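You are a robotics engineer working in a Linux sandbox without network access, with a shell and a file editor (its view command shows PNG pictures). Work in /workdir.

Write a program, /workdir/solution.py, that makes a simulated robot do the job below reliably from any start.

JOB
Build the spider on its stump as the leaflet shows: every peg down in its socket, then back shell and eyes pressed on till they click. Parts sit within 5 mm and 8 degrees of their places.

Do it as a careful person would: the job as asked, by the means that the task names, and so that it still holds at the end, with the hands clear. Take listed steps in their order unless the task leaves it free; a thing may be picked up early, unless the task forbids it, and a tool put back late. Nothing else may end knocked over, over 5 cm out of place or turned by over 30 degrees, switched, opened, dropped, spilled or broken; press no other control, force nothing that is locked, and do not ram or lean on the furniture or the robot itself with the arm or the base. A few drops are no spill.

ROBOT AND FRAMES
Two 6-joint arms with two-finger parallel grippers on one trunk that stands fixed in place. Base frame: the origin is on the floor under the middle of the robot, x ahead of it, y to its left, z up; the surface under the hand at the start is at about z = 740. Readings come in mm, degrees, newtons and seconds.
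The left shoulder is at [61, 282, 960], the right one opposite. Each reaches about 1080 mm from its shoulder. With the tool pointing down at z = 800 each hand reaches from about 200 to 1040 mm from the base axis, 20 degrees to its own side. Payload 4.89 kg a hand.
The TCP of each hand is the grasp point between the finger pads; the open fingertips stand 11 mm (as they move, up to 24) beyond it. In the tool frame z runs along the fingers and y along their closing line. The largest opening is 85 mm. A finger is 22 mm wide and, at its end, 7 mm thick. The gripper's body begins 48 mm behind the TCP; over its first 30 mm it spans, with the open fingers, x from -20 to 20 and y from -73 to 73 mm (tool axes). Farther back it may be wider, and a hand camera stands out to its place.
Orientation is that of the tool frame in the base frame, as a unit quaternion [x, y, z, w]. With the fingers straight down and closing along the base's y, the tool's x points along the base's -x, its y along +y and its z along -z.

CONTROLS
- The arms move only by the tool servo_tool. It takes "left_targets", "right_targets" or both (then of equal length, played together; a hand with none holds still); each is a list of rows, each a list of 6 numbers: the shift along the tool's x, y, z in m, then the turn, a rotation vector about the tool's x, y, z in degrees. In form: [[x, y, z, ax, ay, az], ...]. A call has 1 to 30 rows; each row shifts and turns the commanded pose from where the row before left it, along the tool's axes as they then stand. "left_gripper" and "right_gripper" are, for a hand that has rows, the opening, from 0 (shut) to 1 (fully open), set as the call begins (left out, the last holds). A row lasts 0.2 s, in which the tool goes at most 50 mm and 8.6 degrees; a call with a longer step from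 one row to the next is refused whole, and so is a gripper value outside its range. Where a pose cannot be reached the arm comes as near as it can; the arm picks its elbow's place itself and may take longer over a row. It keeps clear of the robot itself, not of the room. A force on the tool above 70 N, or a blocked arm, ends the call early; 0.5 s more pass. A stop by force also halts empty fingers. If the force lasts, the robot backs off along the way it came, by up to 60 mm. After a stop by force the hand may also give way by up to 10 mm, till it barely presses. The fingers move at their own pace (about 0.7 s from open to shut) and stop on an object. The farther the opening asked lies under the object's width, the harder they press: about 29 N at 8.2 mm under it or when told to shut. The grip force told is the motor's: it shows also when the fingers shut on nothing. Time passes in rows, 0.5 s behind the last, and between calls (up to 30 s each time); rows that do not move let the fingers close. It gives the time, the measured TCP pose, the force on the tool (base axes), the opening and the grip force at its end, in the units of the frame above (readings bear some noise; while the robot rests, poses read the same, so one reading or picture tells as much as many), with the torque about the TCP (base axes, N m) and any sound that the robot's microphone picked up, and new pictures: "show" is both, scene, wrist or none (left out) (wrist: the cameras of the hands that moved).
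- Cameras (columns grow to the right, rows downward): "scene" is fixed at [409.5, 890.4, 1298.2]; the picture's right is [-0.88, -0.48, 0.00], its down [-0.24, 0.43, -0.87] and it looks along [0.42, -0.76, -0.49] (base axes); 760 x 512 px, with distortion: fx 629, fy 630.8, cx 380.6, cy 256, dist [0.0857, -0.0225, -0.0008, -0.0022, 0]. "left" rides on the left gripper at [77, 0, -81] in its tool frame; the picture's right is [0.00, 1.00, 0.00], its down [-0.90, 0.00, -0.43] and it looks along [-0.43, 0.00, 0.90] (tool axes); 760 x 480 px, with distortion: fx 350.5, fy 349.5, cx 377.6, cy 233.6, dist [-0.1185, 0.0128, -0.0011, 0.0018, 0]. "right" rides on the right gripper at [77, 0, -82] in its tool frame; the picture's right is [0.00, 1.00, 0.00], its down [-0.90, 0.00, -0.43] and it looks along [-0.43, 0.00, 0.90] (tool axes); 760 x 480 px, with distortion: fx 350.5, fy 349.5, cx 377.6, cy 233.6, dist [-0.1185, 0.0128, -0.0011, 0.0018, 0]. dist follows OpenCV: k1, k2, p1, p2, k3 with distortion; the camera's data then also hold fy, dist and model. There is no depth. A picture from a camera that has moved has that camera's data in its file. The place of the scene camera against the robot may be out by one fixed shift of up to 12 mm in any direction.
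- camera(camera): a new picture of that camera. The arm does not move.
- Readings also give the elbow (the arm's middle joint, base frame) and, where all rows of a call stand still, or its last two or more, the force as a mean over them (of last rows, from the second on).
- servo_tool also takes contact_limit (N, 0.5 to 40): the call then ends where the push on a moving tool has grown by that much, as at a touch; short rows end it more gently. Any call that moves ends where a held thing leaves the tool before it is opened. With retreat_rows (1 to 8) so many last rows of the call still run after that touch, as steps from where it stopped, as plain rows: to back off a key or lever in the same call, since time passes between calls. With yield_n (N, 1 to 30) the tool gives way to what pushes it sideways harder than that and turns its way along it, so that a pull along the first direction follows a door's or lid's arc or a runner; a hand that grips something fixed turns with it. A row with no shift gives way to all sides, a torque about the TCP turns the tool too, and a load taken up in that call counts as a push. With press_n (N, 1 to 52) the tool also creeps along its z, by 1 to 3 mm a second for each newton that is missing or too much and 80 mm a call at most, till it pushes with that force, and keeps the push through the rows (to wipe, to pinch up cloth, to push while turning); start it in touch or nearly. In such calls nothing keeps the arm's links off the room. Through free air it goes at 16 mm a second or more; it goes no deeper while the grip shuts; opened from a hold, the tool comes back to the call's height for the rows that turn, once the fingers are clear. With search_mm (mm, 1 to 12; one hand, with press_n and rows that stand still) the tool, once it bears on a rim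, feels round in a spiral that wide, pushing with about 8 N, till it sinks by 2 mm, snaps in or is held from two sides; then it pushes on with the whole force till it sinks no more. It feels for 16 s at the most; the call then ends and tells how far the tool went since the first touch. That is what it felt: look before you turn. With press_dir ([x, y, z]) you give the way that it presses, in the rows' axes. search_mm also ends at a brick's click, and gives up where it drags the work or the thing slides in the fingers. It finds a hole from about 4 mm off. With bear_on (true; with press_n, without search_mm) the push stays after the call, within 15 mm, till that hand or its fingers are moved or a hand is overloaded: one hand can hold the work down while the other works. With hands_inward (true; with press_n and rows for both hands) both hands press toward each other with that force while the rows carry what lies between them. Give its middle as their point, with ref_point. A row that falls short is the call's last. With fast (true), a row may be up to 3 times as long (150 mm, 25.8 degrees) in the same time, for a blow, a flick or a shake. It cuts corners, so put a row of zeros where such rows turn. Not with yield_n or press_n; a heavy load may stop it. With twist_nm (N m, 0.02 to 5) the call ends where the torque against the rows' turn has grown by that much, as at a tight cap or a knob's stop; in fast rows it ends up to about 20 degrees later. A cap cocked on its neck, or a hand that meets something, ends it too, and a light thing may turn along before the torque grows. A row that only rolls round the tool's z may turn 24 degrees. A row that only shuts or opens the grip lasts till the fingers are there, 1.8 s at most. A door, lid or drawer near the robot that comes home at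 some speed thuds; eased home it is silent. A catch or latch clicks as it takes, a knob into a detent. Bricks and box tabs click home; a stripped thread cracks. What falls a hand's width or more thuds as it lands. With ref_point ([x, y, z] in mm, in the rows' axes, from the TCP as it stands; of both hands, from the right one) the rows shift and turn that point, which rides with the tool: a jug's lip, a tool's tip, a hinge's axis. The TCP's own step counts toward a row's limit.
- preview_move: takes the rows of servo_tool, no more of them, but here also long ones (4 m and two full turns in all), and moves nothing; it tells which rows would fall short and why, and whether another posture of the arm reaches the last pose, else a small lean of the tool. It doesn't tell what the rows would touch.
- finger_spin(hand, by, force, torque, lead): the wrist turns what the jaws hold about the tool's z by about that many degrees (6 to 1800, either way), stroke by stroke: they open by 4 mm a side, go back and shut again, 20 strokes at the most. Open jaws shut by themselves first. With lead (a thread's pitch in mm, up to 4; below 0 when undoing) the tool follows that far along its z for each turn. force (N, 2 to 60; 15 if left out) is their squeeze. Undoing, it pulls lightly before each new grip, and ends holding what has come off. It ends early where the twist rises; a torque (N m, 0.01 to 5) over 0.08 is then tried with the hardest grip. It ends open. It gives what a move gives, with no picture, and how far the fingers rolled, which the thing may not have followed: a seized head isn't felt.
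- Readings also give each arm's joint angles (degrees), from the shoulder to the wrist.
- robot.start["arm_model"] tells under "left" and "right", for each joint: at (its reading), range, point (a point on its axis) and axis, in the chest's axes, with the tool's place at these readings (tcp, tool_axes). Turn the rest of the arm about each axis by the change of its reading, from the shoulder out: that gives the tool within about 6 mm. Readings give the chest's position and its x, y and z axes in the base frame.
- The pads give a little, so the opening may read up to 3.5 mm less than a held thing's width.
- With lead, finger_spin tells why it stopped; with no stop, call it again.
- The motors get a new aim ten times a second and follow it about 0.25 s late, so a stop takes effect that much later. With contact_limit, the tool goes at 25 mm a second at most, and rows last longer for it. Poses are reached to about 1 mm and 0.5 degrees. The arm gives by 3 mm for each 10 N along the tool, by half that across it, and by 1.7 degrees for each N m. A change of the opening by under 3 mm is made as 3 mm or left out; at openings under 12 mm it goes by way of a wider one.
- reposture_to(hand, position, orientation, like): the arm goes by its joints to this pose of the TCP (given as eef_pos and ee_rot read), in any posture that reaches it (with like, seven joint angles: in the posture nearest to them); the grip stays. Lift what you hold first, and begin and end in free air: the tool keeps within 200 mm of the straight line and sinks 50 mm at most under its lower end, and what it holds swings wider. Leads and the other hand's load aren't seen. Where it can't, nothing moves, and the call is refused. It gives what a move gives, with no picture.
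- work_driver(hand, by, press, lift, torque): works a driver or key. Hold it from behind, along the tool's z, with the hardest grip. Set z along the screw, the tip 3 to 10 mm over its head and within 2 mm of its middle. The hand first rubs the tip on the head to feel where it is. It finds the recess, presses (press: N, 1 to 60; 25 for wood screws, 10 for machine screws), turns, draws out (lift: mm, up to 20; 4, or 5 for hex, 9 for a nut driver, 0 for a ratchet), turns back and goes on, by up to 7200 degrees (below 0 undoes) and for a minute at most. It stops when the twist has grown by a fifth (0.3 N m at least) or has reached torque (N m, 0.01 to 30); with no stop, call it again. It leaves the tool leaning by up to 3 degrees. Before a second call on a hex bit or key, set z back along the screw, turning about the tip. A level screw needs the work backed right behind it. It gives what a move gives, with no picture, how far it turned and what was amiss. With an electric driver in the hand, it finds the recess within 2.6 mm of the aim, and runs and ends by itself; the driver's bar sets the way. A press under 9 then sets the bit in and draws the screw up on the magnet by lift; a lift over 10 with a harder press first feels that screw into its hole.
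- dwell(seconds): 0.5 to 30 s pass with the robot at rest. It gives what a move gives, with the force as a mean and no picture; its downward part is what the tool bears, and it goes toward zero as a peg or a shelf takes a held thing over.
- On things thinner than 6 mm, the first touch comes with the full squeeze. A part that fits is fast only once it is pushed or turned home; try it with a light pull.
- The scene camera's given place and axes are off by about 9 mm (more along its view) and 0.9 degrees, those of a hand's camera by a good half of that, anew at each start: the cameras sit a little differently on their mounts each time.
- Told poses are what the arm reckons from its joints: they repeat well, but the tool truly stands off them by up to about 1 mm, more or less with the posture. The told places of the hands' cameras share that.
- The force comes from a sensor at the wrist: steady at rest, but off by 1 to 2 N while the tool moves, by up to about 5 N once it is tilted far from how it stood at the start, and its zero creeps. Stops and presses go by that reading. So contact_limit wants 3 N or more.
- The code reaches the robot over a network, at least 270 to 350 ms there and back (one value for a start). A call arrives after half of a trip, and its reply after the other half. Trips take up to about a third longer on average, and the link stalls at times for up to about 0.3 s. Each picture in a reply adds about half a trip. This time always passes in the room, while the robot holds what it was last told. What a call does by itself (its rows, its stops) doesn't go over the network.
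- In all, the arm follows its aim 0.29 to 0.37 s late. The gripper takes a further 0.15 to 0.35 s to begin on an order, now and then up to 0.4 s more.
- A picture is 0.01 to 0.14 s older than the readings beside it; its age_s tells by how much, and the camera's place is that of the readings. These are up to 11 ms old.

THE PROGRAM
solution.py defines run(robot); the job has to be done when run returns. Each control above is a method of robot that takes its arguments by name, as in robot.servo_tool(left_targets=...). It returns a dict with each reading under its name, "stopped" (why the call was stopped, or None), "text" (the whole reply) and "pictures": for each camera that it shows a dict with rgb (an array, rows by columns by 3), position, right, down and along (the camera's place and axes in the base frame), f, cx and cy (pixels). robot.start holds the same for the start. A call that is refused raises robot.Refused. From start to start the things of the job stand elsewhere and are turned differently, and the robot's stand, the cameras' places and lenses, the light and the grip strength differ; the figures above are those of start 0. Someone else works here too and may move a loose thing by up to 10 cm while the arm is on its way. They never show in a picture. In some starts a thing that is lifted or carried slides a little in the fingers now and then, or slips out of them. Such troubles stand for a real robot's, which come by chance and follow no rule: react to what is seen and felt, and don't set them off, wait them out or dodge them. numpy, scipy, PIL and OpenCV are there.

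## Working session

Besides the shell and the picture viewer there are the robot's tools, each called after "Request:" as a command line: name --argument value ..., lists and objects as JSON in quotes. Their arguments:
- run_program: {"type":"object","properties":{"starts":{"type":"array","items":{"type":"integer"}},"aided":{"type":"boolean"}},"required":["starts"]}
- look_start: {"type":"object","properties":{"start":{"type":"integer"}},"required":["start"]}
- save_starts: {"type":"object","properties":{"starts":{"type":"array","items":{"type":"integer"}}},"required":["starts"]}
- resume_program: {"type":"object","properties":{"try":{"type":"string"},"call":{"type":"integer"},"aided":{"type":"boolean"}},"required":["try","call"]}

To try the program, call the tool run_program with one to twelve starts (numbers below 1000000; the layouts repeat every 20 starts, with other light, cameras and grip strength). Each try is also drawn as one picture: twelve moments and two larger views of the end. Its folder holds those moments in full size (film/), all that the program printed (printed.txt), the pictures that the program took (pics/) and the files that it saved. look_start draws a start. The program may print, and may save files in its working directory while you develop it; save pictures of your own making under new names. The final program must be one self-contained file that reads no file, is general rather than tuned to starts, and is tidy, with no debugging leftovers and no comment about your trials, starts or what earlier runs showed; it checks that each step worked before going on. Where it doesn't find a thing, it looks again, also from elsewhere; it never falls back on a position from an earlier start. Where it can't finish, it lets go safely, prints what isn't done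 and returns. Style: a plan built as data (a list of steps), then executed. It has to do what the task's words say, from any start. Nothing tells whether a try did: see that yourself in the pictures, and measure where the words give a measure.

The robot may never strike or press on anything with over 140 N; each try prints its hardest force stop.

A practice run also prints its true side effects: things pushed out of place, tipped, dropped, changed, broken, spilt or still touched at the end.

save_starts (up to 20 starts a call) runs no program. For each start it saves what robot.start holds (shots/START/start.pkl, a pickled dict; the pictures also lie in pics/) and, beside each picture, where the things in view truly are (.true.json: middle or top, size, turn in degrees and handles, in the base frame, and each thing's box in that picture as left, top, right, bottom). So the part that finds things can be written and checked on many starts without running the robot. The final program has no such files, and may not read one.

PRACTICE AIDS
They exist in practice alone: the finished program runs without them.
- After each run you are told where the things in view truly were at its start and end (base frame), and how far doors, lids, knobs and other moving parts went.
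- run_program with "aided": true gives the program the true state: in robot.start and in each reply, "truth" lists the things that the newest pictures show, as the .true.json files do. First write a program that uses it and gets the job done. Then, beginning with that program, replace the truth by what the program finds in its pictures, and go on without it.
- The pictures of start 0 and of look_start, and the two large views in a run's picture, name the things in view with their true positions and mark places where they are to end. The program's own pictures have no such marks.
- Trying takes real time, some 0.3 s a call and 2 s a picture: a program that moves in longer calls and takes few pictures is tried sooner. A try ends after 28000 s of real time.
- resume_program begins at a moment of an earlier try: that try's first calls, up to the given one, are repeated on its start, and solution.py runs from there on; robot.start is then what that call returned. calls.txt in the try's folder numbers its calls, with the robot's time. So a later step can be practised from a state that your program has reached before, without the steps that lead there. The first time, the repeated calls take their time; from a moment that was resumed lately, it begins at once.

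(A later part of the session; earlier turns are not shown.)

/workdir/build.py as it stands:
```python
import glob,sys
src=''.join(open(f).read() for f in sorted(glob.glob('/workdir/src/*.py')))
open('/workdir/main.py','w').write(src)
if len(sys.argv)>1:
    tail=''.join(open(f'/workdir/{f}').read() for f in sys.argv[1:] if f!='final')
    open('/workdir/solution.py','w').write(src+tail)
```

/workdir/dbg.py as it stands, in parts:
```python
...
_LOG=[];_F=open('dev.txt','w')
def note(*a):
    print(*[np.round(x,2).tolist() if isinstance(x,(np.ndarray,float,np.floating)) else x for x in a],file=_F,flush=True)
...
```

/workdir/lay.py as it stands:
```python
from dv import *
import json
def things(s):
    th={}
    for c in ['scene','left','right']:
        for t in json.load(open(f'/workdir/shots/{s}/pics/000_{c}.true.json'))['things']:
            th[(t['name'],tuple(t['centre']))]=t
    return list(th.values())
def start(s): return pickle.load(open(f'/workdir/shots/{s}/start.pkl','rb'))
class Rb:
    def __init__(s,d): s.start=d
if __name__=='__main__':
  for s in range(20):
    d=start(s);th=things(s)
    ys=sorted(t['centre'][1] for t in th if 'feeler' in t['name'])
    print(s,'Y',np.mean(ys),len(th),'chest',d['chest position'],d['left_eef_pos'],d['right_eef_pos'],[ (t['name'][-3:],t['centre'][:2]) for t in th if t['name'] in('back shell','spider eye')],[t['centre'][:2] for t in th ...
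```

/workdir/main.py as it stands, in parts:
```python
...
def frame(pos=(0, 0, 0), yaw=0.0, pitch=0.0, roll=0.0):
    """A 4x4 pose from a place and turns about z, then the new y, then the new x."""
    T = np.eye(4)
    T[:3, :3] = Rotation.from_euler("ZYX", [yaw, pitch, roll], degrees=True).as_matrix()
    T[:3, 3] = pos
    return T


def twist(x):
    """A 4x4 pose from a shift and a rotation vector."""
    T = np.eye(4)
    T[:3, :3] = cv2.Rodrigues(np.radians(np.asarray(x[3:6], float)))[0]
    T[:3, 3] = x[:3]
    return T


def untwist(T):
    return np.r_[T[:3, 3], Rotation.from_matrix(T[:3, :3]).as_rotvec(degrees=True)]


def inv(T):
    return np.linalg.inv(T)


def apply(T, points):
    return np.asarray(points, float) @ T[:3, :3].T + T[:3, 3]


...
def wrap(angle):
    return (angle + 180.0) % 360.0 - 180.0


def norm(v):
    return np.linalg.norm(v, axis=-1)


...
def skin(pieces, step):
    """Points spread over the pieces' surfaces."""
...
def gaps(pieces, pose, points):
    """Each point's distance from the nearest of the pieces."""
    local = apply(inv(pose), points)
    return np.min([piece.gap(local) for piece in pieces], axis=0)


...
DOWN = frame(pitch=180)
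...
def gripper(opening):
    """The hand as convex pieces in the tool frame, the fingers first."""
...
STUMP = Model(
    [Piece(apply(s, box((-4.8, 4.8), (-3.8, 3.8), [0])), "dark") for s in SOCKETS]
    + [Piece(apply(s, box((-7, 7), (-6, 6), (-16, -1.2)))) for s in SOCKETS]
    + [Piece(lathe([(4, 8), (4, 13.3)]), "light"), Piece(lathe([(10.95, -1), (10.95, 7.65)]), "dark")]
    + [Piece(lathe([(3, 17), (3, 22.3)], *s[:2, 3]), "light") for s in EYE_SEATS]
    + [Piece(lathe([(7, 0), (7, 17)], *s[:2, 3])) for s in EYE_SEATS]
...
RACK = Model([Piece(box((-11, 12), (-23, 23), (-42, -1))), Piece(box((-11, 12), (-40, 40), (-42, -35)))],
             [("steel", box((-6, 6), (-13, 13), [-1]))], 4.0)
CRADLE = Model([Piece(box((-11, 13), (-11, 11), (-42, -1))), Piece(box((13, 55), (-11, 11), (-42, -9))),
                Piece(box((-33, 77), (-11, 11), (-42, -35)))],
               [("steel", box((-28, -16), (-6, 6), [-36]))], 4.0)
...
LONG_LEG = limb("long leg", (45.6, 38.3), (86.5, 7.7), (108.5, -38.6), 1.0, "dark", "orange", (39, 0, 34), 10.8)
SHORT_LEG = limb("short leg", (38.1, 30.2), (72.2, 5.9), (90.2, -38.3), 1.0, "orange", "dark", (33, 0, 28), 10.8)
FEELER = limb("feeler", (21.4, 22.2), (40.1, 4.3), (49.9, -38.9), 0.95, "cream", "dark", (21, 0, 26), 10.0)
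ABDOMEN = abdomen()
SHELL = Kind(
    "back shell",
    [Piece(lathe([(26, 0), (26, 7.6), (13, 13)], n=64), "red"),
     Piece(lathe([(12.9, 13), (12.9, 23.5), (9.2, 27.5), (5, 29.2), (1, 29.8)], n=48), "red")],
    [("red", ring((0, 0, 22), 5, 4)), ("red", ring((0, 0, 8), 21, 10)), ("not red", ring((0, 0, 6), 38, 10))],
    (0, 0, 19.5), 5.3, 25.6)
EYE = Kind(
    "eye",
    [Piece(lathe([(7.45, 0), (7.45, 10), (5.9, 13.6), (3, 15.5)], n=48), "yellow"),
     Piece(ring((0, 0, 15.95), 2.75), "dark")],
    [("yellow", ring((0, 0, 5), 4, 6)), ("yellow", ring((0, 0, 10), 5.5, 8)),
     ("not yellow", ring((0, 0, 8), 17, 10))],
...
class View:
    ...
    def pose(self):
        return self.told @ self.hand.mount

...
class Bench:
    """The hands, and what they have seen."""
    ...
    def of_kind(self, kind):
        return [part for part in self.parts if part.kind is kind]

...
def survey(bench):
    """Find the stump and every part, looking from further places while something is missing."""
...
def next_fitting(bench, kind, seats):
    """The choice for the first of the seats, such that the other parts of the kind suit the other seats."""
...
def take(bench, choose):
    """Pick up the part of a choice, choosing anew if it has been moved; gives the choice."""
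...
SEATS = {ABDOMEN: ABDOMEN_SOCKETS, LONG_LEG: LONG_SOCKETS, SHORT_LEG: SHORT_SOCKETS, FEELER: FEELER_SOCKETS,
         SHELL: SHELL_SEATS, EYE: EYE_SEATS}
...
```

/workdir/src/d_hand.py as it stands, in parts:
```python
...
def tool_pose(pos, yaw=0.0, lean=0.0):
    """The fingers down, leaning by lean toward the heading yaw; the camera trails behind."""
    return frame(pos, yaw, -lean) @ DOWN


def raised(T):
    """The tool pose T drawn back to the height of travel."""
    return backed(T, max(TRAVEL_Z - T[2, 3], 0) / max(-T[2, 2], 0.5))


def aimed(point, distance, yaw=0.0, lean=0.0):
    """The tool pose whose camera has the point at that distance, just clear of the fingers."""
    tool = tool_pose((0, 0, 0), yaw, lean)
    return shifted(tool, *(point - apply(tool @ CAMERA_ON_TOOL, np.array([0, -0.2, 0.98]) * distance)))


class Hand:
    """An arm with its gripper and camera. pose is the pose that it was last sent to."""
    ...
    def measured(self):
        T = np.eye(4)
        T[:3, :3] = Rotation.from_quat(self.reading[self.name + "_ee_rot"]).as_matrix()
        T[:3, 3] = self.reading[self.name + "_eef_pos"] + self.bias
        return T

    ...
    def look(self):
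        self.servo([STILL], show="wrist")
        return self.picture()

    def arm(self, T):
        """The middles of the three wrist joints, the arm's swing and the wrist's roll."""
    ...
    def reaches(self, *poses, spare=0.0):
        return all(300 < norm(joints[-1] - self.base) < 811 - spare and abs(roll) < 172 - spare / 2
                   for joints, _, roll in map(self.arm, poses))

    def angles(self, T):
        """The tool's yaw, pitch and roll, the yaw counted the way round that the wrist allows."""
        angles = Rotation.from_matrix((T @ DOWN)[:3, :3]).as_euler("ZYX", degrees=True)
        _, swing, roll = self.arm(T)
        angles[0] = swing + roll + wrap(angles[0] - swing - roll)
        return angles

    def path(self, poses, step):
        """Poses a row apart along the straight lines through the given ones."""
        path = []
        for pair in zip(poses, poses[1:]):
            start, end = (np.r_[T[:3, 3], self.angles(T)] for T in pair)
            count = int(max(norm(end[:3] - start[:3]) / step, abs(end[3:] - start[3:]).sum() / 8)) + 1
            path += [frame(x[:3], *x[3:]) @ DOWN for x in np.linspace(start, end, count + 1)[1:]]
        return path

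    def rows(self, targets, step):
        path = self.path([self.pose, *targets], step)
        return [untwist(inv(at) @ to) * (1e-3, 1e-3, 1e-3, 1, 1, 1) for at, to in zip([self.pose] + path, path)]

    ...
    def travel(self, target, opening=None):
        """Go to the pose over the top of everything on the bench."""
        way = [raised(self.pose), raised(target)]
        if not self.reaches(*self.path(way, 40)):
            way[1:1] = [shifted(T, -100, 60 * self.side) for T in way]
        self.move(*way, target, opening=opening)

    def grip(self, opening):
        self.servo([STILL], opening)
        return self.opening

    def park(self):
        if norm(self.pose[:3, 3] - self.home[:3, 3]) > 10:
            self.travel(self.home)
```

View /workdir/tmp/z.jpg

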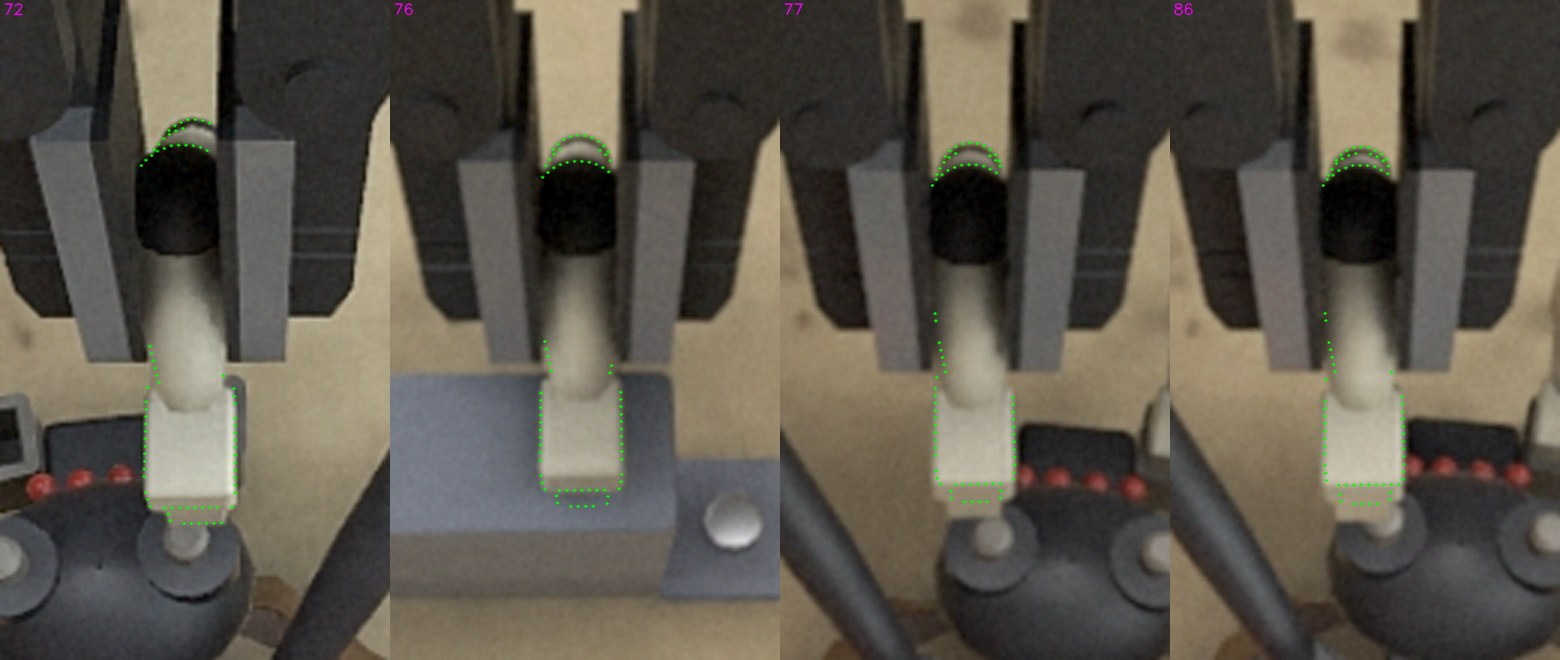

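```bash
cd /workdir && python3 - <<'E'
p='src/d_hand.py';s=open(p).read()
a=s.index('    def angles(');b=s.index('    def rows(')
s=s[:a]+'''    def angles(self, T):
        """The tool's yaw, counted the way round that the wrist allows, and its tip about its own x and y."""
        x, y, z, w = Rotation.from_matrix((T @ DOWN)[:3, :3]).as_quat()
        _, swing, roll = self.arm(T)
        yaw = swing + roll + wrap(2 * np.degrees(np.arctan2(z, w)) - swing - roll)
        return np.r_[yaw, untwist(frame(yaw=-yaw) @ T @ DOWN)[3:5]]

    def path(self, poses, step):
        """Poses a row apart along the straight lines through the given ones."""
        path = []
        for pair in zip(poses, poses[1:]):
            start, end = (np.r_[T[:3, 3], self.angles(T)] for T in pair)
            change = end - start
            count = int(max(norm(change[:3]) / step, (abs(change[3]) + norm(change[4:])) / 8)) + 1
            path += [frame(x[:3], x[3]) @ twist((0, 0, 0, *x[4:], 0)) @ DOWN
                     for x in np.linspace(start, end, count + 1)[1:]]
        return path

'''+s[b:]
open(p,'w').write(s)
E
cat > exp5.py <<'E'
MEETING=np.array([590.,0,930])
def _run(robot):
    bench=Bench(robot);survey(bench);rng=np.random.default_rng(int(abs(robot.start['left_eef_pos'][0])*10))
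    for kind in (LONG_LEG,SHORT_LEG,FEELER,ABDOMEN,EYE,SHELL,LONG_LEG,SHORT_LEG,FEELER,EYE):
      try:
        seats=[SEATS[kind][rng.integers(len(SEATS[kind]))]]
        c=take(bench,lambda:next_fitting(bench,kind,seats));h=c.hand;o=[x for x in bench.hands if x is not h][0];part=c.part;part.seat='x'
        up=raised(h.pose)
        if len([p for p in bench.of_kind(kind) if p.seat=='x'])==1:
            P=frame(MEETING,0,0,-45*h.side)@frame(-kind.hold);T=P@h.grasp
            h.travel(T);h.look()
            o.travel(aimed(apply(P,kind.hold*(1,1,.3)),210,90*h.side,15),85);v=o.look();_LOG[-1]['holder']=(h.measured(),h.opening,h.grasp,kind.name)
            o.park()
        end=raised(c.goal@h.grasp);f=rng.uniform(0.05,1);way=h.path([up,end],10);h.travel(way[int(f*(len(way)-1))])
        at=apply(h.pose@inv(h.grasp),kind.hold);h.grip(40+kind.width*.7);h.part=None;robot.dwell(seconds=2)
        note('DROP',kind.name,f,at);part.pose=frame((0,0,0))
        for yaw,lean in((0,5),(70,10),(-70,10),(0,30)):
            T=aimed(np.r_[at[:2],770],290,yaw,lean)
            if h.reaches(T): h.travel(T,85);h.look();_LOG[-1]['drop']=(kind.name,at,[(p.kind.name if hasattr(p.kind,'name') else {STUMP:'stump',RACK:'rack',CRADLE:'cradle'}[p.kind],p.pose) for p in bench.things()])
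      except Failure as e:
        note('FAIL',e)
        for h in bench.hands: h.grip(60);h.part=None
E
python3 build.py dbg.py exp5.py && python3 - <<'E'
from lay import *
d=start(7);L,R=Hand(Rb(d),'left'),Hand(Rb(d),'right')
for h,o in((L,R),(R,L)):
    P=frame((590,0,930),0,0,-45*h.side);T=P@tool_pose((0,0,0),0,-8);U=aimed(np.array([590,0,930.]),210,90*h.side,15)
    print(T[:3,2],h.arm(T),h.reaches(T),o.arm(U),o.reaches(U),U[:3,3],gaps(gripper(85),U,apply(T,skin(gripper(11),6))).min())
    print(norm(untwist(inv(h.path([h.home,T],40)[-1])@T)))
E
```

```text
[-0.14 -0.7  -0.7 ] (array([[ 623.68,  169.45, 1099.45],
       [ 525.66,  189.23, 1099.16],
       [ 552.16,  320.59, 1099.16]]), np.float64(-11.408471752119612), np.float64(8.161858904491769)) True (array([[ 590.  ,  -68.63, 1288.32],
       [ 497.33, -104.92, 1278.59],
       [ 546.19, -229.69, 1278.59]]), np.float64(21.38685823834146), np.float64(67.93008340982936)) True [ 590.     -5.99 1054.56] 22.648401531551528
1.7109904774699728e-13
[-0.14  0.7  -0.7 ] (array([[ 623.68, -169.45, 1099.45],
       [ 525.66, -189.27, 1099.12],
       [ 552.21, -320.61, 1099.12]]), np.float64(11.427126373710419), np.float64(-8.188499527622854)) True (array([[ 590.  ,   68.63, 1288.32],
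       [ 497.32,  104.89, 1278.6 ],
       [ 546.14,  229.68, 1278.6 ]]), np.float64(-21.369692207770456), np.float64(-67.94768705050416)) True [ 590.      5.99 1054.56] 22.648401531551528
1.6171887741770385e-13
```

Request:
run_program --starts '[2,5,8]' --aided true

```text
start 2: the program ran to its end; ended at 723 s after 254 calls; force stops 0; side effects: none; picture: runs/014_start2/film.png
truly, at the start (base frame, mm): long spider leg middle [832.0, 196.0, 783.0], turned 0.0 degrees; long spider leg middle [832.0, 286.0, 783.0], turned 0.0 degrees; long spider leg middle [832.0, -344.0, 783.0], turned 0.0 degrees; long spider leg middle [832.0, -434.0, 783.0], turned 0.0 degrees; short spider leg middle [823.0, 151.0, 779.0], turned 0.0 degrees; short spider leg middle [823.0, 241.0, 779.0], turned 0.0 degrees; short spider leg middle [823.0, -299.0, 779.0], turned 0.0 degrees; short spider leg middle [823.0, -389.0, 779.0], turned 0.0 degrees; spider feeler middle [803.0, 106.0, 775.0], turned 0.0 degrees; spider feeler middle [803.0, -254.0, 775.0], turned 0.0 degrees; spider abdomen middle [824.0, 356.0, 794.0], turned 0.0 degrees; back shell middle [1039.0, -476.0, 755.0], turned 176.0 degrees; spider eye middle [840.0, -474.0, 748.0], turned 84.0 degrees; spider eye middle [898.0, -208.0, 748.0], turned -85.0 degrees
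truly, at the end (base frame, mm): long spider leg middle [832.0, 196.0, 783.0], turned 0.0 degrees; long spider leg middle [832.0, 286.0, 783.0], turned 0.0 degrees; long spider leg middle [773.0, -262.0, 752.0], turned 38.0 degrees; long spider leg middle [820.0, -217.0, 753.0], turned -20.0 degrees; short spider leg middle [823.0, 151.0, 779.0], turned 0.0 degrees; short spider leg middle [823.0, 241.0, 779.0], turned 0.0 degrees; short spider leg middle [883.0, -229.0, 744.0], turned -71.0 degrees; short spider leg middle [802.0, -148.0, 744.0], turned -46.0 degrees; spider feeler middle [661.0, 186.0, 744.0], turned 91.0 degrees; spider feeler middle [916.0, -186.0, 744.0], turned 57.0 degrees; spider abdomen middle [953.0, 67.0, 761.0], turned 118.0 degrees; back shell middle [926.0, -336.0, 755.0], turned 174.0 degrees; spider eye middle [834.0, -235.0, 747.0], turned -18.0 degrees; spider eye middle [732.0, -219.0, 748.0], turned 79.0 degrees; spider leaflet middle [1112.0, -95.0, 873.0], turned -100.0 degrees

start 5: the program ran to its end; ended at 750 s after 260 calls; force stops 0; side effects: sp eye0 on the floor; picture: runs/014_start5/film.png
truly, at the start (base frame, mm): long spider leg middle [832.0, 296.0, 783.0], turned 0.0 degrees; long spider leg middle [832.0, 386.0, 783.0], turned 0.0 degrees; long spider leg middle [832.0, -244.0, 783.0], turned 0.0 degrees; long spider leg middle [832.0, -334.0, 783.0], turned 0.0 degrees; short spider leg middle [823.0, 251.0, 779.0], turned 0.0 degrees; short spider leg middle [823.0, 341.0, 779.0], turned 0.0 degrees; short spider leg middle [823.0, -199.0, 779.0], turned 0.0 degrees; short spider leg middle [823.0, -289.0, 779.0], turned 0.0 degrees; spider feeler middle [803.0, 206.0, 775.0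], turned 0.0 degrees; spider feeler middle [803.0, -154.0, 775.0], turned 0.0 degrees; spider abdomen middle [824.0, 456.0, 794.0], turned 0.0 degrees; back shell middle [731.0, -442.0, 755.0], turned 73.0 degrees; spider eye middle [741.0, -327.0, 748.0], turned -69.0 degrees; spider eye middle [946.0, -310.0, 748.0], turned -149.0 degrees
truly, at the end (base frame, mm): long spider leg middle [808.0, 135.0, 745.0], turned 43.0 degrees; long spider leg middle [832.0, 386.0, 783.0], turned 0.0 degrees; long spider leg middle [832.0, -245.0, 783.0], turned -2.0 degrees; long spider leg middle [788.0, -274.0, 769.0], turned 16.0 degrees; short spider leg middle [754.0, 51.0, 753.0], turned -158.0 degrees; short spider leg middle [823.0, 341.0, 779.0], turned 0.0 degrees; short spider leg middle [823.0, -200.0, 779.0], turned -2.0 degrees; short spider leg middle [947.0, -248.0, 744.0], turned 14.0 degrees; spider feeler middle [708.0, 92.0, 744.0], turned -142.0 degrees; spider feeler middle [758.0, -125.0, 769.0], turned -112.0 degrees; spider abdomen middle [992.0, 155.0, 760.0], turned 104.0 degrees; back shell middle [868.0, -155.0, 755.0], turned 102.0 degrees; spider eye middle [917.0, -306.0, 747.0], turned -169.0 degrees; glue bottle middle [1210.0, -394.0, 827.0], turned -80.0 degrees; spider leaflet middle [1127.0, 37.0, 873.0], turned -99.0 degrees

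start 8: the program ran to its end; ended at 748 s after 275 calls; force stops 0; side effects: none; picture: runs/014_start8/film.png
truly, at the start (base frame, mm): long spider leg middle [832.0, 296.0, 783.0], turned 0.0 degrees; long spider leg middle [832.0, 386.0, 783.0], turned 0.0 degrees; long spider leg middle [832.0, -244.0, 783.0], turned 0.0 degrees; long spider leg middle [832.0, -334.0, 783.0], turned 0.0 degrees; short spider leg middle [823.0, 251.0, 779.0], turned 0.0 degrees; short spider leg middle [823.0, 341.0, 779.0], turned 0.0 degrees; short spider leg middle [823.0, -199.0, 779.0], turned 0.0 degrees; short spider leg middle [823.0, -289.0, 779.0], turned 0.0 degrees; spider feeler middle [803.0, 206.0, 775.0], turned 0.0 degrees; spider feeler middle [803.0, -154.0, 775.0], turned 0.0 degrees; spider abdomen middle [824.0, 456.0, 794.0], turned 0.0 degrees; back shell middle [901.0, -505.0, 755.0], turned 135.0 degrees; spider eye middle [945.0, -365.0, 748.0], turned -104.0 degrees; spider eye middle [872.0, -162.0, 748.0], turned 160.0 degrees
truly, at the end (base frame, mm): long spider leg middle [834.0, 192.0, 745.0], turned 56.0 degrees; long spider leg middle [787.0, 191.0, 745.0], turned -14.0 degrees; long spider leg middle [832.0, -238.0, 783.0], turned 7.0 degrees; long spider leg middle [832.0, -334.0, 783.0], turned 0.0 degrees; short spider leg middle [766.0, 202.0, 751.0], turned -172.0 degrees; short spider leg middle [702.0, 151.0, 744.0], turned -39.0 degrees; short spider leg middle [823.0, -199.0, 779.0], turned 0.0 degrees; short spider leg middle [823.0, -289.0, 779.0], turned 0.0 degrees; spider feeler middle [741.0, 276.0, 744.0], turned 158.0 degrees; spider feeler middle [735.0, -70.0, 744.0], turned -11.0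 degrees; spider abdomen middle [905.0, 408.0, 758.0], turned 111.0 degrees; back shell middle [933.0, -323.0, 755.0], turned 75.0 degrees; spider eye middle [853.0, -160.0, 748.0], turned -65.0 degrees; spider eye middle [872.0, -162.0, 748.0], turned 160.0 degrees; spider leaflet middle [1081.0, -43.0, 873.0], turned -93.0 degrees; glue bottle middle [1210.0, -394.0, 827.0], turned -80.0 degrees
```

```bash
cd /workdir; ls; ls runs | tail -30; wc -l src/*.py; cat build.py
```

```text
ba0.py
build.py
cmp.py
dbg.py
dv.py
edge.py
exp1.py
exp2.py
exp3.py
exp4.py
exp5.py
geo.py
lay.py
lib0.py
m1.py
m2.py
m3.py
main.py
pics
rep.py
runs
shots
show.py
shp.py
solution.py
src
start0
survey.py
t1.py
t10.py
t11.py
t2.py
t20.py
t21.py
t22.py
t23.py
t3.py
t4.py
t5.py
t6.py
t7.py
t8.py
t9.py
tmp
006_start3
007_start7
008_start7
009_start7
010_start0
010_start1
010_start2
010_start3
010_start4
010_start5
010_start6
010_start7
010_start8
010_start9
011_start10
011_start11
011_start12
011_start17
012_start12
013_start10
013_start13
013_start14
013_start15
013_start16
013_start18
013_start19
013_start4
014_start2
014_start5
014_start8
  165 src/a_geometry.py
  152 src/b_models.py
  239 src/c_vision.py
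  158 src/d_hand.py
   56 src/e_calib.py
  143 src/f_bench.py
   87 src/g_choose.py
  172 src/h_act.py
   79 src/i_run.py
 1251 total
import glob,sys
src=''.join(open(f).read() for f in sorted(glob.glob('/workdir/src/*.py')))
open('/workdir/main.py','w').write(src)
if len(sys.argv)>1:
    tail=''.join(open(f'/workdir/{f}').read() for f in sys.argv[1:] if f!='final')
    open('/workdir/solution.py','w').write(src+tail)
```

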